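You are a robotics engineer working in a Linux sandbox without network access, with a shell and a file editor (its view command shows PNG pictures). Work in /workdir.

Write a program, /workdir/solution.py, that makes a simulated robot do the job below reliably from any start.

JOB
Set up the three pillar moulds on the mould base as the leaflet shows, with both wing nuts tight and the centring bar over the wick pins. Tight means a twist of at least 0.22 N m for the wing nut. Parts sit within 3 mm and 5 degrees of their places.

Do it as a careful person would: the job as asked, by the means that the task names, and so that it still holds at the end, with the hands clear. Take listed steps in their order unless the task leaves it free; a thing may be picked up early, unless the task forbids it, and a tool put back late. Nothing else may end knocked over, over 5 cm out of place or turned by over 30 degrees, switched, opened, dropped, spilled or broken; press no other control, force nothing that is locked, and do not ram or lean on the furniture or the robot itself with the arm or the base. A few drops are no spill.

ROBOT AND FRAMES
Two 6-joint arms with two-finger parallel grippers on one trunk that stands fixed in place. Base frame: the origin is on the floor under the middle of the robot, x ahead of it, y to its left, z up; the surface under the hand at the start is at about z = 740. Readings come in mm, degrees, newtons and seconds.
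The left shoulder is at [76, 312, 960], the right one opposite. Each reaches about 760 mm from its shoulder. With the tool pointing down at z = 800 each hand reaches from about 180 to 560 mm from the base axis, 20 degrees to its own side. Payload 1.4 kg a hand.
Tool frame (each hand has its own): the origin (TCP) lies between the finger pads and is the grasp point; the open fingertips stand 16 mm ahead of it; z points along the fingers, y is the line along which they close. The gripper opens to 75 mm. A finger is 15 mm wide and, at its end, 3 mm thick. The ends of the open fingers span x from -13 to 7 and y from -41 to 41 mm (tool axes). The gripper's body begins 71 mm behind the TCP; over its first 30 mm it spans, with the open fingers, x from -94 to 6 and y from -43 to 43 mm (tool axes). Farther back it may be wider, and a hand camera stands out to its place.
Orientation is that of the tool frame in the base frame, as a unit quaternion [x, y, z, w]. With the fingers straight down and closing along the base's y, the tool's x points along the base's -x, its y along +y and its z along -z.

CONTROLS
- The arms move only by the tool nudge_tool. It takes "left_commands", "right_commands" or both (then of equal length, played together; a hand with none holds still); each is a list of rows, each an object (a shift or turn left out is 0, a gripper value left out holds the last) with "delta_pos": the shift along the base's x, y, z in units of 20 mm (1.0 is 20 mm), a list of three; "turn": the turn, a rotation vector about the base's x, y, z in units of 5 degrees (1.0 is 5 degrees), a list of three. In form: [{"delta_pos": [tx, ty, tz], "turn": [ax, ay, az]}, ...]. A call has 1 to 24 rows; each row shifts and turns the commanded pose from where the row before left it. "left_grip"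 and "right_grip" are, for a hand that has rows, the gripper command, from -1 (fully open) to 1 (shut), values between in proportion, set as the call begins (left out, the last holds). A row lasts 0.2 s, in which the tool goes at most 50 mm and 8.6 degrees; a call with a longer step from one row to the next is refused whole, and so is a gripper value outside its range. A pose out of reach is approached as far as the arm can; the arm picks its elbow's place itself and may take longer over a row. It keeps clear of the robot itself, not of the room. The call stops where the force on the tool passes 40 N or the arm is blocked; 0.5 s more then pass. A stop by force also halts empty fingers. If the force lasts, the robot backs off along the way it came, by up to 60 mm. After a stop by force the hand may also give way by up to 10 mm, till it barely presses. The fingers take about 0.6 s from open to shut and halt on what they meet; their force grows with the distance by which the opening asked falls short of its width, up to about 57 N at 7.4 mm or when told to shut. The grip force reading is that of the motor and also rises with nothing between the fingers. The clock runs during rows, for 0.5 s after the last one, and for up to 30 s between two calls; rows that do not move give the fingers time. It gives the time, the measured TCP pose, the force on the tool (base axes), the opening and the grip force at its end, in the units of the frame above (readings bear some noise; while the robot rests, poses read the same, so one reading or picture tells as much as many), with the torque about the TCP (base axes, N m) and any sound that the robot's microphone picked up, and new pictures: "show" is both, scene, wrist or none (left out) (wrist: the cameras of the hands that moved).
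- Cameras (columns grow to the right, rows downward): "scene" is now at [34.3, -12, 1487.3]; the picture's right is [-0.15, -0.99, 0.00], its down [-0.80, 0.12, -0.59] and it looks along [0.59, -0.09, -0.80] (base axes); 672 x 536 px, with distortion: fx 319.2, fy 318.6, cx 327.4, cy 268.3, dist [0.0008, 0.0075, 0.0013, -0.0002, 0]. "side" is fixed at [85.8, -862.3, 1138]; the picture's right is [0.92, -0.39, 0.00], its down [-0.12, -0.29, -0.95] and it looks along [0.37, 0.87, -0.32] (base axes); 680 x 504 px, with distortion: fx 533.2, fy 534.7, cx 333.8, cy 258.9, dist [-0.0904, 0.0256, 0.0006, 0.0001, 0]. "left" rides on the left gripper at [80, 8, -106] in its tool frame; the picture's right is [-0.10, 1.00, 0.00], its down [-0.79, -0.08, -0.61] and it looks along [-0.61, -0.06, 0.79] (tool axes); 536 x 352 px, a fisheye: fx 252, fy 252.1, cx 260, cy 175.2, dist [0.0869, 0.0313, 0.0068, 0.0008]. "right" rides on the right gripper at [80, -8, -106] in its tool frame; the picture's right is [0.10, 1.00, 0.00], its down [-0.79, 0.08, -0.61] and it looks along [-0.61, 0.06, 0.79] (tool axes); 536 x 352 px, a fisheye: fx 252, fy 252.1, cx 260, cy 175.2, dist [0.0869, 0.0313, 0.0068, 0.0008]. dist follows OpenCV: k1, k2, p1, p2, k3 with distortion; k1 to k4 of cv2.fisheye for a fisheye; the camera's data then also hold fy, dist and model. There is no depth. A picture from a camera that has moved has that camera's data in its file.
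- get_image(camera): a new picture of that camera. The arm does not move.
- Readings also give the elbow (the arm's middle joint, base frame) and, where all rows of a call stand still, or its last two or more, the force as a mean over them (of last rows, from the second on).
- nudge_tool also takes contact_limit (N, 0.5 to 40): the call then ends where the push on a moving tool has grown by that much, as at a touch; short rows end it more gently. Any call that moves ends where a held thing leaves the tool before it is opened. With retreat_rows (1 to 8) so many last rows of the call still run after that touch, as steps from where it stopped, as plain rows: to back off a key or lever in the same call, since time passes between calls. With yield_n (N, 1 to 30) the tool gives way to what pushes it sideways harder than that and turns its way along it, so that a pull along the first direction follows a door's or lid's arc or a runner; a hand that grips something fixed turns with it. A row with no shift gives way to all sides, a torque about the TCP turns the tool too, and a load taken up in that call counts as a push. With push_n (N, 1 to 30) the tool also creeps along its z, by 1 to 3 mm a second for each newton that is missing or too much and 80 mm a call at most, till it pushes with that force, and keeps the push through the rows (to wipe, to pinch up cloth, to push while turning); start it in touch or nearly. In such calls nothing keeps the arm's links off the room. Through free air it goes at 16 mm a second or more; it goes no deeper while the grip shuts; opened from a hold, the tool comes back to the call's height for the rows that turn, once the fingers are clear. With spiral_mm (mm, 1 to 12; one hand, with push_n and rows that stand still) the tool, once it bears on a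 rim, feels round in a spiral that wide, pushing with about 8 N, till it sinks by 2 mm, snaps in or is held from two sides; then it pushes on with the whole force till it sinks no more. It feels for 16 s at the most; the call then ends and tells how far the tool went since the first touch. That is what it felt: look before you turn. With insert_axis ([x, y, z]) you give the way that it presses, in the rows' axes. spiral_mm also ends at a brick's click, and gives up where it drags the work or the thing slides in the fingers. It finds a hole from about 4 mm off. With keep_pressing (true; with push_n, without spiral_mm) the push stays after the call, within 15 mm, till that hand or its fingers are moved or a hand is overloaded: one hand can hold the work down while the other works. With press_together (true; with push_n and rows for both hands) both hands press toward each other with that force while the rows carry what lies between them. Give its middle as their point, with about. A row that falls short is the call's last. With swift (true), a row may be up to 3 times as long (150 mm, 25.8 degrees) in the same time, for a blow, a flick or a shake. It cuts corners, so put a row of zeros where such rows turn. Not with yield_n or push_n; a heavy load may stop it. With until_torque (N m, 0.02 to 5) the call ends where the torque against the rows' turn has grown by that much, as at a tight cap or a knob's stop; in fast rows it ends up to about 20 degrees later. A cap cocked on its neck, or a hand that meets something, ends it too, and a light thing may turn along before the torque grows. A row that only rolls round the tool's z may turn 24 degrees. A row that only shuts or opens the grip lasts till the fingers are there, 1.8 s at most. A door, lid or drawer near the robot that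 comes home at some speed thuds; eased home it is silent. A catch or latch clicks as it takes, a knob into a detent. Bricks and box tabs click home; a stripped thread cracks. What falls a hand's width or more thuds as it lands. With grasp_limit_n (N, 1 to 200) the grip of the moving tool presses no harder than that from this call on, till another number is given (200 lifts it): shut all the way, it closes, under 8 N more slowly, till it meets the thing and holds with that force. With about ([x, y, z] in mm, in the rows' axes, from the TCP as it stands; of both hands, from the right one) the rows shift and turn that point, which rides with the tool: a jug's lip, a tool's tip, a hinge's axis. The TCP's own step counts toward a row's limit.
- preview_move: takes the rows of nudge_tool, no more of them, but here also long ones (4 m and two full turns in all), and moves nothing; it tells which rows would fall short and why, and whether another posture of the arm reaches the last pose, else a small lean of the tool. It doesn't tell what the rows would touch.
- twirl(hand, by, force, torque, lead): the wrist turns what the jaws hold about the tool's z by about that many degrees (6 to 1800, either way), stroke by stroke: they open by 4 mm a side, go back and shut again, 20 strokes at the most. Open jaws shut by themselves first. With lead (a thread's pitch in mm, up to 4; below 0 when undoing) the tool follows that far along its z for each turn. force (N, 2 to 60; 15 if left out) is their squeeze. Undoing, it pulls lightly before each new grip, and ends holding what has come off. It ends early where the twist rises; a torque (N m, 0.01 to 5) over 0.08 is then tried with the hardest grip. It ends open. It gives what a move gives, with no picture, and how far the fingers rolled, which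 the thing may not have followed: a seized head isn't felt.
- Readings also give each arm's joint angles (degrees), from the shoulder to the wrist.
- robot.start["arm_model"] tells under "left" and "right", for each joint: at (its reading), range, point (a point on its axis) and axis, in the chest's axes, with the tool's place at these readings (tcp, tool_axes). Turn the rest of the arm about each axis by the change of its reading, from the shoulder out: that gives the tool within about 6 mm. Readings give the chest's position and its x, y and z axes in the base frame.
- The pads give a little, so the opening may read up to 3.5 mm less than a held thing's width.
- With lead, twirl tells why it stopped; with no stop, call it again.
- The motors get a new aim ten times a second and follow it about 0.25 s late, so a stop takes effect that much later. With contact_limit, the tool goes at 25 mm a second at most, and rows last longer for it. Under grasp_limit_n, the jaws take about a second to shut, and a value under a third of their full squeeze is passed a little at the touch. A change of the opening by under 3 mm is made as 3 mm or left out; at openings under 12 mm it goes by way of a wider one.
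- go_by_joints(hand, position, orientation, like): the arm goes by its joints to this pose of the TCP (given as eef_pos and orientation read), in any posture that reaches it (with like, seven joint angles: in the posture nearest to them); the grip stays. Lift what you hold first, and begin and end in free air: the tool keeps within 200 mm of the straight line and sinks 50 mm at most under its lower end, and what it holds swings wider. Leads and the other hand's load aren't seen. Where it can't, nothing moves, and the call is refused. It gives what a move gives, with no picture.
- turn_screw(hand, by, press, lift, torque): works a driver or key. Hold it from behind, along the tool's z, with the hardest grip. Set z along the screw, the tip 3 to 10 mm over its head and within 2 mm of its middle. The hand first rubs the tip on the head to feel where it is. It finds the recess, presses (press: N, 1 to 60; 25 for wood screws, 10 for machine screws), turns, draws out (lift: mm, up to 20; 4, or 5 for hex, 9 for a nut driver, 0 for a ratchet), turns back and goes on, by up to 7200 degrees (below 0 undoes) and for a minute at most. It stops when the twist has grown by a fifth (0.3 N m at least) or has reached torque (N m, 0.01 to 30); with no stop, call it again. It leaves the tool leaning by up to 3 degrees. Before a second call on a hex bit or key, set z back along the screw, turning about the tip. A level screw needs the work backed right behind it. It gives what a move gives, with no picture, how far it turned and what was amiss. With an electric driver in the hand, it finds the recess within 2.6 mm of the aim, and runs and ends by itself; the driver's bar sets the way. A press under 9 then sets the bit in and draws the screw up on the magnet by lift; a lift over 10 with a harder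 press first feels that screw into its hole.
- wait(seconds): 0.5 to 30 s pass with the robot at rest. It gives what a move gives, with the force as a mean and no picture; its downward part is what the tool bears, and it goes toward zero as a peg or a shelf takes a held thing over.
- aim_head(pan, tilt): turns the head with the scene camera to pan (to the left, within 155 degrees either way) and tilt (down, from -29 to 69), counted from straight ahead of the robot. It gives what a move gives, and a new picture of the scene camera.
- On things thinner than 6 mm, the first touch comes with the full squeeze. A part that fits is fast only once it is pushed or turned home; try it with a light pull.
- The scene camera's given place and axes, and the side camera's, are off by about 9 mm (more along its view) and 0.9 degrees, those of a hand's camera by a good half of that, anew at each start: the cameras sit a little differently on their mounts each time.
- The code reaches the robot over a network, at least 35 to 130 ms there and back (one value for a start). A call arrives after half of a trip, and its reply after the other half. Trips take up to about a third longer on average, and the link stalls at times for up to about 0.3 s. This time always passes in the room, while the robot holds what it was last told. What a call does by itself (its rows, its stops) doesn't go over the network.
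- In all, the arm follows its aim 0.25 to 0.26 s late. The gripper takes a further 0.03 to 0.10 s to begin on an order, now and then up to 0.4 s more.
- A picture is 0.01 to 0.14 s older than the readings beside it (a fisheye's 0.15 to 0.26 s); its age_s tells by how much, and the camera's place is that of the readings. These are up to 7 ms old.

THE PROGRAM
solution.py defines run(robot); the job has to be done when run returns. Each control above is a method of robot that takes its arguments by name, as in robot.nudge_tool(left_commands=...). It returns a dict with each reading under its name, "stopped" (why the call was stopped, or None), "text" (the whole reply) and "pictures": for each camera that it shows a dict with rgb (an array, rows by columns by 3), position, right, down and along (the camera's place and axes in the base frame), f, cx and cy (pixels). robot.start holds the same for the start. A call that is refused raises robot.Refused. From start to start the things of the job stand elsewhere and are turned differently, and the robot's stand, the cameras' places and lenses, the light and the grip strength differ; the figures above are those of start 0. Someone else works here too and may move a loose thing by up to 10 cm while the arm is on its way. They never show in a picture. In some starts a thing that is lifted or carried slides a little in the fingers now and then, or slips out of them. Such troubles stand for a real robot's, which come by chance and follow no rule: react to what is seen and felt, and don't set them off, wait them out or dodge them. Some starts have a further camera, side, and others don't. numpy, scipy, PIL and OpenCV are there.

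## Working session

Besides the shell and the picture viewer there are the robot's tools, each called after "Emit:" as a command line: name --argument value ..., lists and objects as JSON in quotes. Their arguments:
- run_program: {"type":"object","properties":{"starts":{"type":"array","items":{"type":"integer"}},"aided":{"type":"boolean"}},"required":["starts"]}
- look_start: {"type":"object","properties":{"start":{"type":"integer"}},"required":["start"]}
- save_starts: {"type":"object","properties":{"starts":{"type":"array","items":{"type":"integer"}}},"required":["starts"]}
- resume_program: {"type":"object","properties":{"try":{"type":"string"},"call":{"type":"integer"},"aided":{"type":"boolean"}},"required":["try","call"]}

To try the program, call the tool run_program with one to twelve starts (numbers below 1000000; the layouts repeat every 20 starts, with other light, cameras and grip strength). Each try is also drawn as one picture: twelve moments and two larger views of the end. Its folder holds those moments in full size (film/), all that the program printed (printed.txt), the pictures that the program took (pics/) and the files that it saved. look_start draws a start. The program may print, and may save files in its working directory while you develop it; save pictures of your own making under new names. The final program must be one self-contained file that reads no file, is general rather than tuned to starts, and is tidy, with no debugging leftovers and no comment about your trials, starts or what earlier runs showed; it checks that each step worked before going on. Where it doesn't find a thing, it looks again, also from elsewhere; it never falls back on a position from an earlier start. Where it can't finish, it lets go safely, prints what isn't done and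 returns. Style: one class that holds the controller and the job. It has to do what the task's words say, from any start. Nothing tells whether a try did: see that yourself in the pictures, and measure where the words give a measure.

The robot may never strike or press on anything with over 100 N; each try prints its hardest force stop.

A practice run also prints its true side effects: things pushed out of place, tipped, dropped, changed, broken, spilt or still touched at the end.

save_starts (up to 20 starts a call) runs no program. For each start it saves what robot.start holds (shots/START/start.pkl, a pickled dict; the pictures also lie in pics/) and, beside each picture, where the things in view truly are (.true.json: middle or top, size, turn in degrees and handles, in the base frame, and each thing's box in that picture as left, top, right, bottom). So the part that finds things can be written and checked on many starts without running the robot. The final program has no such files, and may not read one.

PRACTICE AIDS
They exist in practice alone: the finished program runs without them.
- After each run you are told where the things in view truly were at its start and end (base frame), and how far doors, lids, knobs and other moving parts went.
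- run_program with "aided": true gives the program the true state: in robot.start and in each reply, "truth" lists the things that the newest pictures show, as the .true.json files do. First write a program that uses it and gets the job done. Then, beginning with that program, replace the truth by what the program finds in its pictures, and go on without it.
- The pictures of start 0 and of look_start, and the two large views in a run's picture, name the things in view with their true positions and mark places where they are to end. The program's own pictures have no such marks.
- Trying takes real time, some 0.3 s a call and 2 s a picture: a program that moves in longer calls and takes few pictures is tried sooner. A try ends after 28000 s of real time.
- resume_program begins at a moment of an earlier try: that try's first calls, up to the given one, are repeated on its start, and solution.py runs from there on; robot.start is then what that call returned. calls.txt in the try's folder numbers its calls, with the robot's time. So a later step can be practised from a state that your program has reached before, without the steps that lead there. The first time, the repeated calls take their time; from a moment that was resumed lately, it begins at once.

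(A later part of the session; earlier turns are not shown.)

```bash
cd /workdir && cat src/job.py devtail.py mk.py s12.py
```

```text
from ctl import *
#--
    def level_under(self, P):
        """The height of the table or board under the points."""
        z = np.full(len(P), TABLE)
        for board in self.boards:
            Q = put(inv(board.T), P)
            for b in board.blocks:
                z[(abs(Q[:, :2] - b[:2]) < b[3:5]).all(1)] = TABLE + b[2] + b[5]
        return z

    def laid(self, part, T):
        """The nearest pose in which the part rests flat, and whether it then lies wholly on one level."""
        if part.kind == 'pin':
            return frame([*T[:2, 3], BOARD + 2], T[:3, :3]), True
        if part.kind == 'tube' and T[2, 2] < -.7:
            T = T @ part.same[-1]
        lean = min(part.leans, key=lambda a: abs(np.degrees(np.arccos(T[2, 2])) - a))
        way = np.cross(Z, T[:3, 2]) if lean else T[:3, 0]
        if lean and part.kind == 'nut':
            way = T[:3, 0] * np.sign(T[:3, 0] @ way)
        middle = Z * np.ptp(corners(part)[:, 2]) / 2
        flat = frame(R=spin(Z, angle(Z, X, way))) @ resting(part, lean)
        flat = frame((put(T, middle) - put(flat, middle)) * [1, 1, 0]) @ flat
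        levels = self.level_under(put(flat, np.concatenate([s.edges[:, :3] for s in part.shape])))
        return frame(Z * levels.max()) @ flat, np.ptp(levels) < 1

    def tumble(self, part, views):
        """Find how a nut lies, by trying all ways against the spans of its silhouettes."""
        middle, rays, spans = put(part.T, Z * 9.5), [], []
        ways = ring(1, 0, n=16)[:, :2].T
        for v in views:
            _, labels, _, centres = cv2.connectedComponentsWithStats((v.tints['brass'] > .66).astype(np.uint8))
            near = np.linalg.norm(centres - pixel(v, middle), axis=1) < 20 * v.f[0] / np.linalg.norm(v.T[:3, 3] - middle)
            uv = np.argwhere(np.isin(labels, 1 + np.flatnonzero(near[1:])))[:, ::-1]
            if len(uv) < 30:
                raise Setback('it is not where it was')
            spans.append((uv @ ways).max(0) + .5)
            rays.append(ray(v, ways @ spans[-1] / 8))
        across = [np.eye(3) - np.outer(d, d) for d in rays]
        middle = np.linalg.solve(sum(across), sum(a @ v.T[:3, 3] for a, v in zip(across, views)))
        R = Rotation.random(4000, random_state=1).as_matrix()
        points = np.concatenate([s.points[::1 + len(s.points) // 20] for s in part.shape])
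        centre = points[(points @ R[:, 0].T).argmax(0)].mean(0)
        points = (points - centre) @ R.swapaxes(1, 2) + middle
        misses = [(pixel(v, points) @ ways).max(1) - span for v, span in zip(views, spans)]
        cost = sum(((m - m @ ways.T @ ways / 8) ** 2).mean(1) for m in misses)
        return max((fit(views, part.shape, frame(middle, R[i]) @ frame(-centre), [3, 3, 3, 15, 15, 15], reaches=(4, 3, 3, 2, 2), slack=.5)
                    for i in np.argsort(cost)[:8]), key=lambda f: f.score)

    def inspect(self, part):
        """Look at a loose part from two sides and find how it lies."""
        middle = put(part.T, corners(part).mean(0))
        arm = min(self.arms, key=lambda a: np.linalg.norm(a.points[0] - middle))
        self.clear_for(arm)
        poses = self.vantages(arm, middle, (80, 110, 140), 20)
        eyes = (poses @ arm.mount)[:, :3, 3]
        sights = unit(eyes - middle)
        cost = np.interp(self.least_gap(np.linspace(eyes, middle + 0 * eyes, 30, axis=1)[:, :-3], 0, part), [0, 20], [2, 0])
        cost += np.arange(len(poses)) / len(poses) + np.linalg.norm(eyes - middle, axis=1) / 200
        views = []
        for i in cost.argmin(), (cost + 5 * np.maximum(sights @ sights[cost.argmin()], .6)).argmin():
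            self.travel(arm, poses[i])
            views.append(self.look(arm, middle))
        found = self.tumble(part, views) if part.kind == 'nut' else self.refit(part, views, 12, [6, 6, 3, 8, 8, 8], .5)
        T, even = self.laid(part, found.T)
        flat = fit(views, part.shape, T, [4, 4, .5, .4, .4, 6], self.around(part), (5, 4, 3, 2, 2), slack=.7)
        part.flat = flat.score > found.score - (.15 if even else .02)
        part.T = flat.T if part.flat else found.T

    def check_hold(self, arm, v):
        """See how the held part sits in the fingers."""
        held = arm.held
        lever = np.eye(6)
        lever[:3, 3:] = np.radians(np.cross(np.eye(3), held.first[:3, 3] - held.pad)).T
        doubt = lever @ np.diag(held.part.give) ** 2 @ lever.T
        tool = v.T @ inv(arm.mount)
        held.part.T = tool @ held.T
        others = [(shape, inv(tool) @ T) for shape, T in self.around(held.part)]
        own = Bag(**{**vars(v), 'T': arm.mount})
        found = max((fit([own], held.part.shape, frame(x * X) @ held.T, doubt, others, (6, 4, 3, 2, 2), held.first) for x in (0, -3, 3)),
                    key=lambda f: f.score)
        if found.score > .4:
            held.T = found.T
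        held.part.T = tool @ held.T
        self.note('HOLD', put(held.part.T, Z * np.ptp(corners(held.part)[:, 2]) / 2), self.tr(held.part))

    # Planning

    def options(self, arm, part, places, rise, gape):
        """For each place and grasp, how awkward the best tool pose is, and how the part is turned for it."""
        places = places[:, None] @ part.same
        poses = places[:, :, None] @ np.array([g.T for g in part.grasps])
        cost = np.full(poses.shape[:3], np.inf)
        for k, g in enumerate(part.grasps):
            at = np.nonzero((poses[:, :, k, 2, 2] < -.05) & (abs(poses[:, :, k, 2, 1]) < .6))
            ways = poses[:, :, k][at]
            ways = np.array([ways, ways @ frame(-BACK * Z), frame(rise * Z) @ ways])
            q = joints(arm, ways)
            spare = room(arm, q).min(0)
            fine = spare > 1
            if fine.any():
                at, ways = tuple(i[fine] for i in at), ways[:2, fine]
                free = np.minimum(*(self.clearance(arm, way, min(75, g.width + gape), part, g.touch) for way in ways))
                sight = np.linspace((ways[0] @ arm.mount)[:, :3, 3], places[at][:, :3, 3] + 12 * Z, 30, axis=1)[:, :-3]
                cost[..., k][at] = np.where(free > 0, 12 / spare[fine] + 6 / (abs(free) + .5) + (q[0, fine, 5] / 150) ** 2 + g.cost / 2
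                                            + np.interp(self.least_gap(sight, 0, part), [0, 12], [4, 0]), np.inf)
        return cost.min(1), places[np.arange(len(places))[:, None], cost.argmin(1)]

    def choices(self, part, places, rise, gape=16):
        """The options of both arms, indexed by arm, place and grasp."""
        return [np.array(a) for a in zip(*(self.options(arm, part, np.array(places), rise, gape) for arm in self.arms))]

    def rested(self, part, spots, lean, yaws):
        """Poses of the part set down on the spots, leaning by so much about its x."""
        return (np.array(spots)[:, None] @ ROUND[::24 // yaws] @ resting(part, lean)).reshape(-1, 4, 4)

    def spots(self, part):
        """Free, level places between the part and the base, where it can be stood for another grasp."""
        ends = np.array([board.T[:3, 3] for board in self.boards])
        x, y = spread(ends[:, 0].mean() + np.arange(-100, 131, 23), np.arange(ends[1, 1] - 85, ends[0, 1] + 86, 23))
        P = np.c_[x, y, 0 * x + TABLE]
        r = part.blocks[0, 3]
        fine = np.ones(len(P), bool)
        for board in self.boards:
            inside = (np.array([130, 110]) - abs(put(inv(board.T), P)[:, :2])).min(1)
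            P[inside > 0, 2] = BOARD
            fine &= abs(inside) > r + 8
        for thing in self.things:
            if thing is not part and thing.T is not None:
                fine &= distance(thing, P + Z * 17) > (16 if thing.kind == 'board' else r + 30)
        P = P[fine]
        P = P[np.argsort(np.linalg.norm(P - part.T[:3, 3], axis=1) + np.linalg.norm(P - self.base.T[:3, 3], axis=1))]
        chosen = []
        for p in P:
            if len(chosen) < 16 and all(np.linalg.norm(p - c) > 55 for c in chosen):
                chosen.append(p)
        return [frame(p) for p in chosen]

    def plan(self, part):
        """The next move of a part: straight to its goal if that is easy, else to a spot from which it is."""
        start, taken = self.choices(part, [part.T], 30)
        lying = abs(part.T[2, 2]) < .8
        spots = self.spots(part)
        if lying and part.kind == 'nut':
            goals = np.concatenate([self.rested(part, spots[:8], lean, 12) for lean in (24, 31, 37)])
            goal, left = self.choices(part, goals, 30)
            goal += np.interp(goals[:, 2, 2], [.8, .91], [6, 0])[:, None]
        else:
            goal, left = self.choices(part, [self.base.T @ part.home], part.rise, 7)
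        cost = start + goal
        final = not (lying and part.kind == 'nut')
        if cost.min() > (9 if final else 22) and part.kind != 'pin' and spots:
            stops = [self.rested(part, spots, 0, 24 if part.kind in ('plate', 'bar', 'nut') else 1)] if final else []
            if lying:
                stops.append(self.rested(part, spots[:8], 90 if part.kind == 'tube' else 116, 12))
            stop, staged = self.choices(part, np.concatenate(stops), 30)
            staging = start + stop + (stop + goal.min(1, keepdims=True)).min((0, 2))[:, None] + 1
            if staging.min() < cost.min():
                cost, left, final = staging, staged, False
        if cost.min() == np.inf:
            raise Setback('no grasp is in reach')
        i, j, k = np.unravel_index(cost.argmin(), cost.shape)
        return Bag(cost=cost.min(), arm=self.arms[i], grasp=part.grasps[k], start=taken[i, 0, k], end=left[i, j, k], final=final)

    # Handling

    def clear_for(self, arm):
        other = self.left if arm is self.right else self.right
        if abs(other.q[1:5] - FOLDED).max() > 10:
            self.park(other)

    def pick(self, move, part):
        arm, g = move.arm, move.grasp
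        part.T, part.seat = move.start, None
        self.clear_for(arm)
        self.grip(arm, min(75, g.width + 16))
        self.travel(arm, part.T @ g.T @ frame(-BACK * Z))
        found = self.refit(part, [self.look(arm, part.T[:3, 3])], 14, [4, 4, .7, .5, .5, 2])
        if found.score < .35:
            raise Setback('it is not where it was')
        part.T = found.T
        for back in (22, 8, 0):
            self.line(arm, part.T @ g.T @ frame(-back * Z), 8)
        self.settle(arm, part.T @ g.T, .8, 2, g.pad)
        if g.touch:
            self.line(arm, frame(-2 * Z) @ part.T @ g.T, touch=True)
        width = self.grip(arm, 0, part.force)
        if not -5 < width - g.width < 3:
            raise Setback('the fingers did not close on it')
        at = self.pose(arm)
        d = gap(inv(at) @ part.T @ g.T, frame()) * [1, 0, 1, 0, 1, 0]
        first = moved(frame(), d) @ inv(g.T)
        arm.held = Bag(part=part, T=first, first=first, pad=g.pad, width=width)
        self.line(arm, frame(30 * Z) @ at, 6)

    def release(self, arm):
        held, arm.held = arm.held, None
        held.part.T = self.pose(arm) @ held.T
        self.grip(arm, np.clip(held.width + (7 if held.part.kind == 'plate' else 11), 14, 75))
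        self.line(arm, self.pose(arm) @ frame(-BACK * Z), 10)

    def lower(self, arm, T, end=-1.):
        """Lower the held part toward a pose till it is there or bears on something; gives the height that is left."""
        def height():
            return (self.pose(arm) @ arm.held.T)[2, 3] - T[2, 3]
        stalls = 0
        while height() > end and stalls < 2:
            before = height()
            self.line(arm, frame(Z * min(before - 3.5, before * .4)) @ T @ inv(arm.held.T), 3, touch=True)
            self.note('lower', gap(self.pose(arm) @ arm.held.T, T), self.now[arm.side + '_force'])
            stalls = stalls + 1 if before - height() < 1 else 0
        return height()

    def press(self, arm, T, force, shake):
        """Push the held part down toward a pose with a growing force; gives the height that is left."""
        held, drift = arm.held, np.zeros(6)
        miss = gap(self.pose(arm) @ held.T, T)
        for push in [*np.arange(4, force, 3), force, force]:
            before, goal = miss[2], frame(Z * miss[2]) @ T @ inv(held.T)
            drift += .5 * (joints(arm, goal) - joints(arm, self.pose(arm))) * (push > 4)
            stopped = self.bear(arm, goal, held.T[:3, 3], -push * Z, shake, drift)
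            miss = gap(self.pose(arm) @ held.T, T)
            self.note('press', push, miss, self.now[arm.side + '_force'])
            if stopped or miss[2] < -6 or np.linalg.norm(miss[:2]) > 6 or (miss[2] < 1.5 and before - miss[2] < 1.2):
                break
        self.relax(arm)
        return gap(self.pose(arm) @ held.T, T)[2]

    def set_down(self, arm, T):
        self.travel(arm, frame(25 * Z) @ T @ inv(arm.held.T))
        self.check_hold(arm, self.look(arm, T[:3, 3]))
        self.lower(arm, T, -4)
        self.relax(arm)
        self.release(arm)

    def plain_spot(self, arm, T):
        """A pose near T in which the camera sees the held part's foot against the bare table."""
        poses = frames(T[:3, 3] + [s * r + Z * h for h in (10, 50) for r in (50, 80, 110) for s in ring(1, 0, n=12)], T[:3, :3])
        poses = poses[(room(arm, joints(arm, poses)) > 2) & (self.clearance(arm, poses) > 15)]
        if not len(poses):
            return T
        feet, eyes = (poses @ arm.held.T)[:, :3, 3], (poses @ arm.mount)[:, :3, 3]
        behind = np.linspace(feet, feet + (feet - eyes) * ((TABLE - feet[:, 2]) / (feet - eyes)[:, 2])[:, None], 8, axis=1)
        free = np.min([distance(t, behind).min(1) for t in self.things if t.T is not None and t is not arm.held.part], 0)
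        return poses[np.argmax(np.minimum(free, 35) - np.linalg.norm(poses[:, :3, 3] - T[:3, 3], axis=1) / 20)]

    def seat(self, arm, T):
        held, part = arm.held, arm.held.part

        def aim(height):
            return frame(height * Z) @ T @ inv(held.T)

        def miss():
            return gap(self.pose(arm) @ held.T, T)
        if part.kind == 'pin':
            self.travel(arm, self.plain_spot(arm, aim(part.rise + 8)), 15)
            self.check_hold(arm, self.snap(arm))
        self.travel(arm, aim(part.rise + 8), 15)
        for height in (part.rise + 4, part.mouth + 4):
            self.settle(arm, aim(height), 1, 2, held.T[:3, 3])
            v = self.look(arm, T[:3, 3])
            if part.kind != 'pin':
                self.check_hold(arm, v)
        if part.kind in ('pin', 'tube'):
            seal = min(self.seals, key=lambda s: np.linalg.norm(s.T[:3, 3] - T[:3, 3]))
            found = self.refit(seal, [v], 3, [1, 1, .2, .2, .2, .2])
            if found.score > .5:
                seal.T = found.T
                T = frame([*seal.T[:2, 3], T[2, 3]], T[:3, :3])
        for off in self.offsets:
            self.settle(arm, frame(off) @ aim(part.mouth + 2.5), .6, 4, held.T[:3, 3])
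            self.note('hover', miss())
            self.lower(arm, frame(off) @ T)
            self.press(arm, frame(off) @ T, part.push, part.shake)
            self.note('end', miss(), self.now[arm.side + '_force'])
            self.look(arm, T[:3, 3])
            if miss()[2] < part.mouth / 3 + 1:
                break
        else:
            raise Setback('it does not go into its place')
        self.release(arm)
        found = self.refit(part, [self.look(arm, T[:3, 3])], 6, [2, 2, 1, 2, 2, 2])
        self.note('after', gap(found.T, T), found.score, self.tr(part))
        part.T, part.seat = T, inv(self.base.T) @ T

    def install(self, part):
        for _ in range(5):
            self.inspect(part)
            move = self.plan(part)
            self.pick(move, part)
            if move.final:
                return self.seat(move.arm, move.end)
            self.set_down(move.arm, move.end)
import pickle, base64, time as _time, traceback
np.set_printoptions(precision=1, suppress=True, linewidth=200)
LOG, FITS, PICS, BEAR, CALLS, SNAPS = [], [], [], [], [], []
_fit = fit
def fit(views, shape, T, doubt, others=(), reaches=(5, 3, 2, 2), prior=None, **k):
    k['reaches'] = reaches
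    if prior is not None: k['prior'] = prior
    f = _fit(views, shape, T, doubt, others, **k)
    m = Dev.me
    name = next((t.name for t in m.things if t.shape is shape), '?')
    FITS.append(dict(name=name, views=[(getattr(v,'n',-1), getattr(v,'side',''), v.T) for v in views], free=[np.packbits(v.free) for v in views], T0=k.get('prior', T), T1=T, T=f.T, score=f.score, seen=f.seen, doubt=doubt, k=k,
                     others=[(next((t.name for t in m.things if t.shape is s), '?'), at) for s, at in others]))
    LOG.append(f"   fit#{len(FITS)-1} {name} pic{[getattr(v,'n',-1) for v in views]} score {f.score:.2f} seen {f.seen:.0f} d {gap(f.T, k.get('prior', T))}")
    return f
class Spy:
    def __init__(s, robot): s.r, s.start, s.Refused, s.n, s.last = robot, robot.start, robot.Refused, 0, None
    def __getattr__(s, name):
        def f(**k):
            r = getattr(s.r, name)(**k); s.n += 1; s.last = r
            if name != 'get_image': CALLS.append((s.n, name, k, {a: b for a, b in r.items() if a not in ('pictures', 'truth')}))
            side = k.get('hand') or k.get('camera') or ('left' if 'left_commands' in k else 'right')
            if name != 'get_image' and side in ('left', 'right'):
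                LOG.append(f"{s.n} {r['time']} {name[:5]} {side[0]} n{len(k.get(side+'_commands',[]))} { {a:b for a,b in k.items() if 'commands' not in a} or ''} {np.array(r[side+'_eef_pos'])} F{np.array(r[side+'_force'])} o{r[side+'_opening']} {r['stopped'] or ''}"
                           + ''.join(' | ' + l for l in r['text'].split('\n') if not l.startswith(('time','left_','right_','chest','head pan','left joints','right joints'))))
            return r
        return f
def truth_pose(t, h):
    R = turn(Z * t['yaw'])
    if t['tilt'] > 45 and 'tube' in t['name']: R = R @ turn(Y * t['tilt'])
    return frame(t['centre'], R) @ frame(-Z * h / 2)
class Dev(Moulds):
    offsets = [(0, 0, 0), (0, 0, 0), (1.5, 0, 0), (-1.5, 0, 0), (0, 1.5, 0), (0, -1.5, 0)]
    def bear(self, arm, *a):
        r = super().bear(arm, *a); BEAR.append((arm.side, arm.q, arm.lead, self.now[arm.side + '_force'], self.now[arm.side + '_ft_torque'], a[2])); return r
    def tr(self, p):
        c = put(p.T, corners(p).mean(0)); L = [t for t in self.truth or [] if t['name'].replace('mould ', '') in p.name]
        return L and (lambda t: (t['centre'], t['yaw'], t['tilt']))(min(L, key=lambda t: np.linalg.norm(t['centre'] - c)))
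    def inspect(self, p):
        super().inspect(p); self.note('INSPECT', p.name, put(p.T, Z * np.ptp(corners(p)[:, 2]) / 2), np.degrees(np.arccos(p.T[2, 2])).round(), p.flat, self.tr(p))
    def __init__(self, robot):
        Dev.me = self; super().__init__(Spy(robot))
    def note(self, *a): LOG.append('>> ' + ' '.join(str(x) for x in a))
    def snap(self, arm):
        v = super().snap(arm); v.n, v.side = self.robot.n, arm.side; PICS.append(v.n); SNAPS.append(dict(n=v.n, side=arm.side, T=v.T, q=arm.q, play=arm.play, read=reading(self.now, arm.side), opening=self.now[arm.side + '_opening'], truth=self.robot.last.get('truth')))
        self.truth = self.robot.last.get('truth'); return v
    def plan(self, part):
        m = self.last_move = super().plan(part); self.note('PLAN', part.name, m.arm.side, 'cost %.1f' % m.cost, 'final', m.final, 'grasp', next(i for i, g in enumerate(part.grasps) if g is m.grasp), m.start[:3, 3], m.end[:3, 3], 'tilts', *[np.degrees(np.arccos(np.clip(x,-1,1))).round() for x in (-(m.start @ m.grasp.T)[2, 2], -(m.end @ m.grasp.T)[2, 2], m.end[2, 2])]); return m
    def from_truth(self, truth):
        by = lambda n: [t for t in truth if t['name'] == n]
        self.base.T = truth_pose(by('mould base')[0], 116)
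        pins = sorted(by('wick pin'), key=lambda t: t['centre'][1]); P = np.array([t['centre'] for t in pins], float)
        yaw = angle(Z, Y, P[-1] - P[0]); self.boards[0].T = frame([*P.mean(0)[:2], 740], turn(Z * yaw)) @ frame(-91.5 * X)
        pl = by('clamp plate')[0]; self.plate.T = truth_pose(pl, 6); self.boards[1].T = frame([*pl['centre'][:2], 740], turn(Z * pl['yaw'])) @ frame(26 * Y)
        for p, t in zip(self.pins, pins): p.T = truth_pose(t, 126)
        for n, s, u in zip(SIZES, self.seals, self.tubes):
            s.T = truth_pose(by(n + ' seal')[0], 13); u.T = truth_pose(by(n + ' mould tube')[0], 80)
        self.bar.T = truth_pose(by('centring bar')[0], 12)
        for p, t in zip(self.nuts, by('wing nut')): p.T = truth_pose(t, 20)
        px, py = P.mean(0)[:2]
        self.things += [make_thing('wall', None, [block((0, 200), (-600, 600), (0, 300))], T=frame([px + 110, 0, 740], turn(Y * 15))),
                        make_thing('wall', None, [block((-200, 150), (-500, 500), (800, 890)), block((-200, px - 150), (py + 350, 1200), (700, 1500))], T=frame())]
    def refresh(self, *parts):
        for a in self.arms:
            if abs(a.q[1:5] - FOLDED).max() > 10: self.park(a)
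        self.call('aim_head', pan=-8, tilt=58); self.truth = self.now['truth']
        for p in parts:
            c, yaw, tilt = self.tr(p); p.T = truth_pose(dict(centre=c, yaw=yaw, tilt=tilt, name=p.name), np.ptp(corners(p)[:, 2]))
    def state(self):
        return pickle.dumps(dict(n=self.robot.n, errors=self.errors, things=[(t.T, t.seat, None if t.shape else t.blocks) for t in self.things],
                                 arms=[{k: v for k, v in vars(a).items() if k not in ('marks', 'sights', 'held', 'view')} for a in self.arms]))
    def restore(self, blob):
        s = pickle.loads(base64.b64decode(blob)); self.robot.n, self.errors = s['n'], s['errors']
        for i, (T, seat, blocks) in enumerate(s['things']):
            if i >= len(self.things): self.things.append(make_thing('wall', None, blocks))
            self.things[i].T, self.things[i].seat = T, seat
        for a, d in zip(self.arms, s['arms']): vars(a).update(d); a.lead = d.get('lead', np.zeros(6))
    def mark(self, label):
        self.call('wait', seconds=.5); LOG.append(f'== MARK {label} call {self.robot.n}'); open(f'state{self.robot.n}.pkl', 'wb').write(self.state())
def run(robot):
    t0 = _time.time()
    if STATE:
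        s = pickle.loads(base64.b64decode(STATE)); robot.start = {**pickle.loads(base64.b64decode(START)), **{k: v for k, v in robot.start.items() if k != 'pictures'}}
        for p in robot.start['pictures'].values(): p['rgb'] = np.full((352, 536, 3), 100, np.uint8)
    open('start.pkl', 'wb').write(pickle.dumps({**robot.start, 'truth': None, 'pictures': {c: {k: v for k, v in p.items() if k != 'rgb'} for c, p in robot.start['pictures'].items()}}))
    m = Dev(robot)
    if STATE: m.restore(STATE)
    try:
        script(m)
    except Exception:
        print(traceback.format_exc()[-700:])
    open('log.txt', 'w').write('\n'.join(LOG) + '\n'); pickle.dump(FITS, open('fits.pkl', 'wb')); pickle.dump(CALLS, open('calls.pkl', 'wb')); pickle.dump(SNAPS, open('snaps.pkl', 'wb')); pickle.dump(BEAR, open('bear.pkl', 'wb')); pickle.dump(PICS, open('picnums.pkl', 'wb'))
    print('calls', m.robot.n, 'real', round(_time.time() - t0))
# mk.py script.py [run call]
import sys,base64
def body(f):
    t=open(f).read(); return (t.split('#--\n',1)[1] if '#--\n' in t else t).strip('\n')
main='\n\n\n'.join(body('src/'+f+'.py') for f in ('vis','kin','shapes','ctl'))+'\n\n'+body('src/job.py')
st='STATE = START = None'
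if len(sys.argv)>2:
    b=lambda f:base64.b64encode(open(f'runs/{sys.argv[2]}/{f}.pkl','rb').read()).decode()
    st=f"STATE = '{b('state'+sys.argv[3])}'\nSTART = '{b('start')}'"
open('solution.py','w').write(main+'\n\n\n'+st+'\n'+body('devtail.py')+'\n'+body(sys.argv[1])+'\n')
def script(m):
    m.fold(m.left)
    for a in m.arms: m.park(a)
    m.call('aim_head', pan=-8, tilt=58); m.from_truth(m.now['truth'])
    pickle.dump(m.now, open('scene.pkl', 'wb'))
    m.things.append(make_thing('wall', None, [block((150, 900), (-800, 600), (700, 829))], T=frame()))
    m.calibrate(); m.note(m.errors[48:], '\n', m.errors[:48].reshape(2, 24))
    m.things.pop()
    m.call('aim_head', pan=-8, tilt=58); pickle.dump(m.now, open('scene2.pkl', 'wb'))
    m.mark('calibrated')
```

```bash
cd /workdir && cat s11.py s1.py t31.py fv.py pv.py t23.py fake.py; cat layouts.txt | head -70
```

```text
LEAD = 1.25
def screwed(stud, degrees):
    degrees = np.asarray(degrees, float)
    R = spin(Z, -degrees)
    return frames(stud - R @ stud - np.multiply.outer(degrees / 360 * LEAD, Z), R)
def strokes(self, arm, nut, T, grasps):
    way = screwed(T[:3, 3], np.arange(0, 360, 10))[:, None] @ T @ np.array([g.T for g in grasps])
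    q = joints(arm, way)
    fine = room(arm, q) > 2
    if fine.any(): fine[fine] = self.clearance(arm, way[fine], 50, nut) > .5
    fine &= np.roll(fine, -1, 0) & (abs(np.roll(q[..., 5], -1, 0) - q[..., 5]) < 60)
    return np.array([np.cumprod(np.roll(fine, -k, 0), 0).sum(0) for k in range(36)]) * 10
def pins(m, arm):
    views = []
    mid = put(m.base.T, Z * 120)
    poses = m.vantages(arm, mid, (70, 100), 20)
    sights = unit((poses @ arm.mount)[:, :3, 3] - mid)
    for i in 0, (np.arange(len(poses)) / len(poses) + 5 * np.maximum(sights @ sights[0], .6)).argmin():
        m.travel(arm, poses[i]); views.append(m.look(arm, mid))
    m.note('truth pins', [(t['centre'], t['tilt']) for t in m.truth if t['name'] == 'wick pin'])
def script(m):
    nut = m.nuts[1]
    m.inspect(nut)
    home = m.base.T @ nut.home
    start, taken = m.choices(nut, [nut.T], 30)
    sw = np.array([strokes(m, a, nut, home, nut.grasps[:6]) for a in m.arms])
    cost = start[:, :, :6] + np.where(sw > 30, 20 * (1 - sw / 230), np.inf)
    i, j, k = np.unravel_index(cost.argmin(), cost.shape)
    arm, g, T0 = m.arms[i], nut.grasps[k], screwed(home[:3, 3], 10 * j) @ home
    m.note('choice', i, j, k, sw[i, j, k])
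    m.pick(Bag(arm=arm, grasp=g, start=taken[i, 0, k]), nut)
    held = arm.held; stud = T0[:3, 3]
    aim = lambda h: frame(h * Z) @ T @ inv(held.T)
    def rep(label): m.note(label, gap(m.pose(arm) @ held.T, T), m.now[arm.side + '_force'], m.now[arm.side + '_ft_torque'], 'lead', arm.lead, m.now[arm.side + '_opening'])
    height = lambda: gap(m.pose(arm) @ held.T, T)[2]
    T = T0
    m.travel(arm, aim(22), 15)
    for h in (14, 5):
        m.settle(arm, aim(h), 1, 2, held.T[:3, 3])
        m.check_hold(arm, m.look(arm, T[:3, 3]))
    for yaw, off in ((40, (1.8, 0, 0)), (100, (0, 0, 0)), (10, (0, 0, 0))):
        T = frame(off) @ screwed(stud, yaw) @ T0
        m.follow(arm, between(m.pose(arm), aim(4), 8, 6))
        m.settle(arm, aim(3), .5, 4, held.T[:3, 3]); rep('hover')
        m.lower(arm, T, -4); here = height()
        for total in range(0, 121, 20):
            if total:
                m.bear(arm, screwed(T[:3, 3], total - 20) @ aim(here), held.T[:3, 3], -3 * Z, 0, 0.)
                m.follow(arm, screwed(T[:3, 3], total - 20 + np.arange(5, 21, 5)) @ aim(here), touch=True); rep(f'turn {total}')
            m.bear(arm, screwed(T[:3, 3], total) @ aim(here), held.T[:3, 3], 3.5 * Z, 0, 0.); rep('  pull')
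            if height() < here + 3.5: break
            m.line(arm, screwed(T[:3, 3], total) @ aim(here + 1))
        if yaw == 10: break
        for back in range(total - 20, -41, -20):
            m.follow(arm, screwed(T[:3, 3], back + np.arange(15, -1, -5)) @ aim(height()), touch=True); rep(f'undo {back}')
            if height() > here + 3.5: break
        else:
            m.note('stuck'); break
    m.relax(arm)
    m.release(arm); nut.T = screwed(stud, total) @ T
    turned = 0
    for n in range(30):
        sw = strokes(m, arm, nut, nut.T, nut.grasps[:6])[::18]
        j, k = np.unravel_index((np.minimum(sw, 200) - 10 * np.array([g.cost for g in nut.grasps[:6]])).argmax(), sw.shape)
        g = nut.grasps[k]; nut.T = nut.T @ nut.same[j]
        m.travel(arm, nut.T @ g.T @ frame(-25 * Z), 8)
        found = m.refit(nut, [m.look(arm, nut.T[:3, 3])], 6, [2, 2, .5, .3, .3, 8]); m.note('nut', gap(found.T, nut.T), found.score, m.tr(nut))
        nut.T = found.T
        for back in (8, 0): m.line(arm, nut.T @ g.T @ frame(-back * Z), 8)
        m.settle(arm, nut.T @ g.T, .8, 2, g.pad)
        w = m.grip(arm, 0, 200); at = m.pose(arm)
        sweep = min(sw[j, k] - 5, 220)
        r = m.follow(arm, screwed(put(at, inv(g.T)[:3, 3]), np.arange(5, sweep + 1, 5)) @ at, until_torque=.3)
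        done = -angle(Z, at[:3, 1], m.pose(arm)[:3, 1]) % 360; turned += done
        m.note('stroke', k, sweep, round(done), turned, w, r, m.now[arm.side + '_force'], m.now[arm.side + '_ft_torque'])
        if r:
            m.mark('seated')
            for e in range(12):
                now = m.pose(arm)
                m.follow(arm, screwed(put(now, inv(g.T)[:3, 3]), [4, 8]) @ now, touch=True)
                m.note('more', round(-angle(Z, at[:3, 1], m.pose(arm)[:3, 1]) % 360, 1), m.now[arm.side + '_ft_torque'], arm.lead, m.now[arm.side + '_opening'])
                if m.now[arm.side + '_ft_torque'][2] > .6: break
            m.relax(arm)
        nut.T = screwed(nut.T[:3, 3], done) @ nut.T
        m.grip(arm, 50); m.line(arm, m.pose(arm) @ frame(-25 * Z), 10)
        if r: break
    nut.seat = nut.home
    m.mark('nuts')
    pins(m, arm)
    for pin in m.pins[:2]:
        T = m.base.T @ pin.home
        top = put(T, Z * 126)
        R = pointing(angle(Z, X, top - arm.points[0]), 15, 0)
        P = frame(top - 6 * Z - R @ [-2, 0, 10], R)
        m.grip(arm, 30); m.travel(arm, P @ frame(-30 * Z), 8); m.look(arm, top); m.line(arm, P); m.settle(arm, P)
        m.note('pin', m.tr(pin), put(T, Z * 63), 'y', R[:, 1])
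        m.grip(arm, 0, 10); m.look(arm, top); m.note('gripped', m.tr(pin))
        for d in (-3, -6):
            m.settle(arm, frame(R[:, 0] * -d) @ P, .7, 2); m.look(arm, top); m.note('shift', R[:, 0] * -d, m.tr(pin), m.now[arm.side + '_force'])
        m.grip(arm, 30); m.line(arm, P @ frame(-30 * Z)); m.look(arm, top); m.note('let go', m.tr(pin))
    pins(m, arm)
    m.mark('pins')
def script(m):
    if not STATE:
        m.fold(m.left)
        for a in m.arms: m.park(a)
        m.call('aim_head', pan=-8, tilt=58); m.from_truth(m.now['truth'])
        m.calibrate(); m.note(m.errors[48:], '\n', m.errors[:48].reshape(2, 24))
    m.refresh(*[t for t in m.tubes if t.seat is None])
    for p in m.seals + m.pins + m.tubes + [m.plate]:
        if p.seat is None:
            m.mark(p.name); m.install(p)
    m.mark('plate on')
    for p in m.nuts:
        for i in range(4):
            m.inspect(p)
            if p.T[2,2]>.9: break
            mv=m.plan(p); m.pick(mv,p); m.set_down(mv.arm,mv.end)
        m.mark('nut')
from fv import *
np.set_printoptions(precision=1,suppress=True,linewidth=200)
S,m,F,view=load_run('029_start1')
from solution import spread
st=pickle.load(open('runs/029_start1/state1013.pkl','rb'))
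for t,(T,seat,b) in zip(m.things,st['things']): t.T=T
B=[f for f in F if f['name']=='base']
def anchored(f):
    n,side,T=f['views'][0]; v=view(n,side,T); v.free=np.unpackbits(f['free'][0]).reshape(v.free.shape)
    g=m.refit(m.plate,[v],12,[3,3,3,.5,.5,.5]); print('plate',round(g.score,2),gap(g.T,m.plate.T),'base',round(f['score'],2),gap(f['T'],f['T0']))
    v.T=m.plate.T@inv(g.T)@v.T; return v
V=[anchored(f) for f in B[-14:]]
def tops(views,pin):
    home=m.base.T@pin.home
    dx,dy=spread(*[np.arange(-9,9.1,.5)]*2)
    P=put(home,np.c_[dx,dy,0*dx+126][:,None]*np.c_[[.86,.89,.92,.95,.975,.99,1.03]])
    score=0
    for v in views:
        rgb=v.rgb.astype(np.float32); grey=cv2.GaussianBlur(rgb.min(2)/(rgb.max(2)+15),(0,0),.8)
        side=unit(np.cross(Z,P-v.T[:3,3]))*3.2
        mid,a,b=(sample(grey,pixel(v,P+s*side)) for s in (0,-1,1))
        score=score+(mid-np.maximum(a,b))@[1,1,1,1,1,1,-1.5]/6/len(views)
    i=score.argmax(); return home[:3,:3]@[dx[i],dy[i],0],score[i]
base=frame([382,-100,740],turn(Z*148))
for views,truth in ((V[:2],[(334,-70),(385,-101),(432,-130)]),(V[-2:],[(331,-69),(380,-99),(432,-130)])):
    for pin,t in zip(m.pins,truth): print(tops(views,pin),[tops([v],pin)[0][:2] for v in views],2*(t-(base@pin.home)[:2,3]))
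# fv.py run cols size fitindex... [w=whole picture] : overlays of logged fits (green = fitted, yellow = prior)
import sys,glob,re,os; sys.path.insert(0,'src'); from dev import *
import importlib.util
def load_run(run, src=None):
    spec=importlib.util.spec_from_file_location('S',src or f'runs/{run}/solution.py'); S=importlib.util.module_from_spec(spec); spec.loader.exec_module(S)
    F=pickle.load(open(f'runs/{run}/fits.pkl','rb')); st=pickle.load(open(f'runs/{run}/start.pkl','rb'))
    calls=[int(l.split()[0]) for l in open(f'runs/{run}/calls.txt') if l.strip().endswith('get_image') or 'get_image' in l]
    fs=sorted((f for f in glob.glob(f'runs/{run}/pics/*.png') if not os.path.basename(f).startswith('000') and 'scene' not in f and 'side' not in f),key=lambda f:int(os.path.basename(f).split('_')[0]))
    files=dict(zip(calls[::-1],fs[::-1]))
    if os.path.exists(f'runs/{run}/picnums.pkl'): files=dict(zip(pickle.load(open(f'runs/{run}/picnums.pkl','rb'))[::-1],fs[::-1]))
    for p in st['pictures'].values(): p['rgb']=np.full((352,536,3),100,np.uint8)
    m=S.Moulds(Bag(start=st)); S.Dev.me=m
    def view(n,side,T):
        v=S.make_view({**st['pictures'][side],'rgb':cv2.imread(files[n])[...,::-1].copy()}); v.T=T; return v
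    return S,m,F,view
if __name__=='__main__':
    S,m,F,view=load_run(sys.argv[1]); shape=lambda n:next(t.shape for t in m.things if t.name==n); ims=[]
    for a in sys.argv[4:]:
        f=F[int(a.rstrip('wpn'))]
        for j,(n,side,T) in enumerate(f['views']):
            v=view(n,side,T); v.free=np.unpackbits(f['free'][j]).reshape(v.free.shape) if 'free' in f else v.free; ot=[(shape(k),at) for k,at in f['others'] if k!='?']
            it=[(shape(f['name']),f['T'],ot)]+([(shape(f['name']),f['T0'],ot)] if 'p' in a else [])
            if 'n' in a:
                uv=outline(v,*it[0]).uv; ims.append(draw(v,[],crop=[*((uv.min(0)+uv.max(0))/2),max(np.ptp(uv,axis=0))/2+12],size=int(sys.argv[3]),text=a))
            else: ims.append(draw(v,it,crop=None if 'w' in a else True,size=int(sys.argv[3]),s=int(sys.argv[3])/536,text=f"{a} {f['score']:.2f}"))
    grid(ims,int(sys.argv[2]))
# pv.py run cols zoom cx cy half files...  : montage of wrist pictures (flipped), cropped
import sys,glob; from dev import *
run=sys.argv[1]; cols=int(sys.argv[2]); z=float(sys.argv[3]); cx,cy,h=map(int,sys.argv[4:7])
fs=sorted(f for f in glob.glob(f'runs/{run}/pics/*.png') if not f.split('/')[-1].startswith('000') and 'scene' not in f); fs.sort(key=lambda f:int(f.split('/')[-1].split('_')[0]))
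ims=[]
for i in sys.argv[7:]:
    im=cv2.imread(fs[int(i)])[...,::-1][max(0,cy-h):cy+h,max(0,cx-h):cx+h]; im=cv2.resize(im,None,fx=z,fy=z,interpolation=cv2.INTER_CUBIC)[::-1,::-1].copy(); cv2.putText(im,i,(3,14),0,.5,(255,255,0),1); ims.append(im)
grid(ims,cols)
import solution as S, json, numpy as np, time, sys
from fake import Fake
def truthful(i):
    f=Fake(i); m=S.Dev(f); tr={}
    for cam in('scene','side','left','right'):
        try:
            for t in json.load(open(f'shots/{i}/pics/000_{cam}.true.json'))['things']: tr[t['name'],tuple(t['centre'])]=t
        except FileNotFoundError: pass
    m.from_truth(list(tr.values())); return m
if __name__=='__main__':
  m=truthful(1); p=m.nuts[0]
  for yaw in range(0,360,45):
    p.T=S.frame([401,-361,749])@S.frame(R=S.turn(S.Z*yaw))@m.rested(p,[S.frame()],116,1)[0]; m.nuts[1].T=None; m.plate.T=None
    t=time.time()
    try:
        mv=m.plan(p); print(yaw,mv.arm.side,round(mv.cost,1),mv.end[:3,3],[np.degrees(np.arccos(x)).round() for x in (-(mv.start@mv.grasp.T)[2,2], -(mv.end@mv.grasp.T)[2,2], mv.end[2,2])],round(time.time()-t,1))
    except S.Setback as e: print(yaw,e)
# kinematic stand-in to catch plain bugs offline
import pickle,json,sys,numpy as np,importlib,time,os,base64
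import solution as S
class Fake:
    class Refused(Exception): pass
    def __init__(s,i):
        s.start=pickle.load(open(f'/workdir/shots/{i}/start.pkl','rb')); s.now=dict(s.start)
        t=json.load(open(f'/workdir/shots/{i}/pics/000_scene.true.json')); s.now['truth']=s.start['truth']=t if isinstance(t,list) else t['things']
        s.a={h:S.make_arm(s.start,h) for h in('left','right')}; s.T={h:S.reading(s.start,h) for h in s.a}; s.n=0
    def nudge_tool(s,**k):
        s.now=dict(s.now); s.n+=1
        for h in s.a:
            rows=k.get(h+'_commands',[]); assert len(rows)<=24
            for r in rows:
                d=np.r_[np.array(r.get('delta_pos',[0,0,0]))*20,np.array(r.get('turn',[0,0,0]))*5]
                assert np.linalg.norm(d[:3])<50 and np.linalg.norm(d[3:])<8.6,d
                s.T[h]=S.moved(s.T[h],d); q=S.inverse(s.a[h],s.T[h])
                if S.room(s.a[h],q)<-8: print('limit',q.round())
                s.now[h+'_joint angles']=list(np.insert(q,2,0))
            s.now[h+'_eef_pos']=s.T[h][:3,3]; s.now[h+'_orientation']=S.Rotation.from_matrix(s.T[h][:3,:3]).as_quat()
            if h+'_grip' in k:
                assert -1<=k[h+'_grip']<=1
                o=(1-k[h+'_grip'])*37.5; s.now[h+'_opening']=o if o>0 else getattr(getattr(S.Dev.me,'last_move',None),'grasp',S.Bag(width=0)).width
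        return s.now
    def aim_head(s,**k): return s.now
    def wait(s,**k): return s.now
    def twirl(s,**k): return s.now
    def get_image(s,camera): return s.now
if __name__=='__main__':
    real=S._fit
    def f(views,shape,T,*a,**k):
        r=real(views,shape,T,*a,**k); r.T=k.get('prior',T); r.score=.9; r.seen=999; return r
    S._fit=f; os.makedirs('tmp/fake',exist_ok=True); os.chdir('tmp/fake')
    t=time.time(); f=Fake(int(sys.argv[1])); S.run(f)
== start 0 ['left', 'right', 'scene', 'side']
  black bag          [140.0, 815.0, 949.0] None yaw None tilt None None
  centring bar       [410.0, -443.0, 764.0] [152.0, 16.0, 12.0] yaw -1.0 tilt 0 [758.0, 770.0]
  clamp board        [410.0, -345.0, 749.0] [220.0, 260.0, 18.0] yaw -90.0 tilt 0 [740.0, 758.0]
  clamp plate        [410.0, -371.0, 761.0] [236.0, 56.0, 6.0] yaw 0.0 tilt 0 [758.0, 764.0]
  large mould tube   [408.0, 257.0, 789.0] [49.0, 49.0, 80.0] yaw -85.0 tilt 0 [749.0, 829.0]
  large seal         [328.0, 187.0, 755.0] [57.0, 57.0, 13.0] yaw 122.0 tilt 0 [749.0, 762.0]
  medium mould tube  [470.0, 360.0, 761.0] [41.0, 41.0, 80.0] yaw -179.0 tilt 90 [740.0, 781.0]
  medium seal        [301.0, 93.0, 755.0] [49.0, 49.0, 13.0] yaw -111.0 tilt 22 [737.0, 773.0]
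  mould base         [400.0, -120.0, 798.0] [240.0, 84.0, 116.0] yaw -178.0 tilt 0 [740.0, 856.0]
  small mould tube   [396.0, 46.0, 757.0] [33.0, 33.0, 80.0] yaw -2.0 tilt 90 [733.0, 780.0]
  small seal         [549.0, 208.0, 753.0] [41.0, 41.0, 13.0] yaw -70.0 tilt 19 [738.0, 768.0]
  wick pin           [501.0, 135.0, 814.0] [4.0, 4.0, 126.0] yaw -90.0 tilt 1 [751.0, 877.0]
  wick pin           [501.0, 274.0, 814.0] [4.0, 4.0, 126.0] yaw -90.0 tilt 1 [751.0, 877.0]
  wick pin           [502.0, 204.0, 814.0] [4.0, 4.0, 126.0] yaw -90.0 tilt 1 [751.0, 877.0]
  wing nut           [423.0, -222.0, 748.0] [39.0, 15.0, 20.0] yaw 66.0 tilt 92 [735.0, 761.0]
  wing nut           [521.0, -255.0, 755.0] [39.0, 15.0, 20.0] yaw 103.0 tilt 116 [744.0, 766.0]
== start 1 ['left', 'right', 'scene', 'side']
  black bag          [140.0, 766.0, 949.0] None yaw None tilt None None
  centring bar       [390.0, -549.0, 746.0] [152.0, 16.0, 12.0] yaw -169.0 tilt 0 [740.0, 752.0]
  clamp board        [410.0, -395.0, 749.0] [220.0, 260.0, 18.0] yaw -90.0 tilt 0 [740.0, 758.0]
  clamp plate        [410.0, -421.0, 761.0] [236.0, 56.0, 6.0] yaw 0.0 tilt 0 [758.0, 764.0]
  large mould tube   [474.0, 181.0, 789.0] [49.0, 49.0, 80.0] yaw 33.0 tilt 0 [749.0, 829.0]
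  large seal         [311.0, 246.0, 755.0] [57.0, 57.0, 13.0] yaw 29.0 tilt 0 [749.0, 762.0]
  medium mould tube  [381.0, 174.0, 789.0] [41.0, 41.0, 80.0] yaw 97.0 tilt 0 [749.0, 829.0]
  medium seal        [338.0, 63.0, 755.0] [49.0, 49.0, 13.0] yaw 87.0 tilt 0 [749.0, 762.0]
  mould base         [382.0, -100.0, 798.0] [240.0, 84.0, 116.0] yaw 148.0 tilt 0 [740.0, 856.0]
  small mould tube   [485.0, 94.0, 789.0] [33.0, 33.0, 80.0] yaw -42.0 tilt 0 [749.0, 829.0]
  small seal         [303.0, 169.0, 753.0] [41.0, 41.0, 13.0] yaw 103.0 tilt 19 [739.0, 766.0]
  wick pin           [530.0, 248.0, 814.0] [4.0, 4.0, 126.0] yaw -87.0 tilt 1 [751.0, 877.0]
  wick pin           [534.0, 178.0, 814.0] [4.0, 4.0, 126.0] yaw -87.0 tilt 1 [751.0, 877.0]
  wick pin           [537.0, 109.0, 814.0] [4.0, 4.0, 126.0] yaw -87.0 tilt 1 [751.0, 877.0]
  wing nut           [311.0, -320.0, 755.0] [39.0, 15.0, 20.0] yaw 90.0 tilt 116 [744.0, 766.0]
  wing nut           [401.0, -361.0, 755.0] [39.0, 15.0, 20.0] yaw -157.0 tilt 116 [744.0, 766.0]
== start 2 ['left', 'right', 'scene', 'side']
  black bag          [190.0, 766.0, 949.0] None yaw None tilt None None
  candle pack        [-90.0, 660.0, 989.0] [80.0, 75.0, 17.0] yaw 1.0 tilt 0 [981.0, 998.0]
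  centring bar       [463.0, -561.0, 751.0] [152.0, 16.0, 12.0] yaw 87.0 tilt 4 [740.0, 762.0]
  clamp plate        [463.0, -415.0, 761.0] [236.0, 56.0, 6.0] yaw 1.0 tilt 0 [758.0, 764.0]
  large mould tube   [528.0, 168.0, 789.0] [49.0, 49.0, 80.0] yaw -113.0 tilt 0 [749.0, 829.0]
  large seal         [417.0, 268.0, 755.0] [57.0, 57.0, 13.0] yaw 134.0 tilt 0 [749.0, 762.0]
  medium mould tube  [526.0, 252.0, 789.0] [41.0, 41.0, 80.0] yaw -80.0 tilt 0 [749.0, 829.0]
  medium seal        [486.0, 59.0, 755.0] [49.0, 49.0, 13.0] yaw 59.0 tilt 0 [749.0, 762.0]
  mould base         [405.0, -63.0, 798.0] [240.0, 84.0, 116.0] yaw 175.0 tilt 0 [740.0, 856.0]
  small mould tube   [410.0, 168.0, 789.0] [33.0, 33.0, 80.0] yaw 95.0 tilt 0 [749.0, 829.0]
  small seal         [604.0, 41.0, 753.0] [41.0, 41.0, 13.0] yaw 16.0 tilt 20 [738.0, 768.0]
  wick pin           [562.0, 82.0, 814.0] [4.0, 4.0, 126.0] yaw -97.0 tilt 1 [751.0, 877.0]
  wick pin           [571.0, 151.0, 814.0] [4.0, 4.0, 126.0] yaw -97.0 tilt 1 [751.0, 877.0]
  wick pin           [579.0, 220.0, 814.0] [4.0, 4.0, 126.0] yaw -97.0 tilt 1 [751.0, 877.0]
  wing nut           [405.0, -272.0, 749.0] [39.0, 15.0, 20.0] yaw 4.0 tilt 80 [740.0, 758.0]
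  wing nut           [538.0, -348.0, 755.0] [39.0, 15.0, 20.0] yaw -99.0 tilt 116 [744.0, 766.0]
== start 3 ['left', 'right', 'scene', 'side']
  black bag          [240.0, 716.0, 949.0] None yaw None tilt None None
  candle pack        [-40.0, 610.0, 989.0] [80.0, 75.0, 17.0] yaw 1.0 tilt 0 [981.0, 998.0]
  centring bar       [516.0, -635.0, 746.0] [152.0, 16.0, 12.0] yaw 30.0 tilt 0 [740.0, 752.0]
  clamp plate        [510.0, -471.0, 761.0] [236.0, 56.0, 6.0] yaw 0.0 tilt 0 [758.0, 764.0]
  large mould tube   [571.0, 123.0, 789.0] [49.0, 49.0, 80.0] yaw 7.0 tilt 0 [749.0, 829.0]
  large seal         [387.0, 195.0, 755.0] [57.0, 57.0, 13.0] yaw -50.0 tilt 0 [749.0, 762.0]
  medium mould tube  [553.0, 270.0, 761.0] [41.0, 41.0, 80.0] yaw -3.0 tilt 90 [731.0, 790.0]
  medium seal        [478.0, 5.0, 755.0] [49.0, 49.0, 13.0] yaw -159.0 tilt 0 [749.0, 762.0]
  mould base         [484.0, -177.0, 798.0] [240.0, 84.0, 116.0] yaw 148.0 tilt 0 [740.0, 856.0]
  small mould tube   [481.0, 79.0, 789.0] [33.0, 33.0, 80.0] yaw -6.0 tilt 0 [749.0, 829.0]
  small seal         [423.0, 101.0, 755.0] [41.0, 41.0, 13.0] yaw -7.0 tilt 0 [749.0, 762.0]
  wick pin           [607.0, 179.0, 814.0] [4.0, 4.0, 126.0] yaw -86.0 tilt 1 [751.0, 877.0]
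  wick pin           [612.0, 109.0, 814.0] [4.0, 4.0, 126.0] yaw -86.0 tilt 1 [751.0, 877.0]
  wick pin           [616.0, 40.0, 814.0] [4.0, 4.0, 126.0] yaw -86.0 tilt 1 [751.0, 877.0]
  wing nut           [396.0, -319.0, 746.0] [39.0, 15.0, 20.0] yaw -158.0 tilt 116 [735.0, 757.0]
  wing nut           [456.0, -396.0, 755.0] [39.0, 15.0, 20.0] yaw 33.0 tilt 116 [744.0, 766.0]
== start 4 ['left', 'right', 'scene', 'side']
  black bag          [140.0, 766.0, 949.0] None yaw None tilt None None
```

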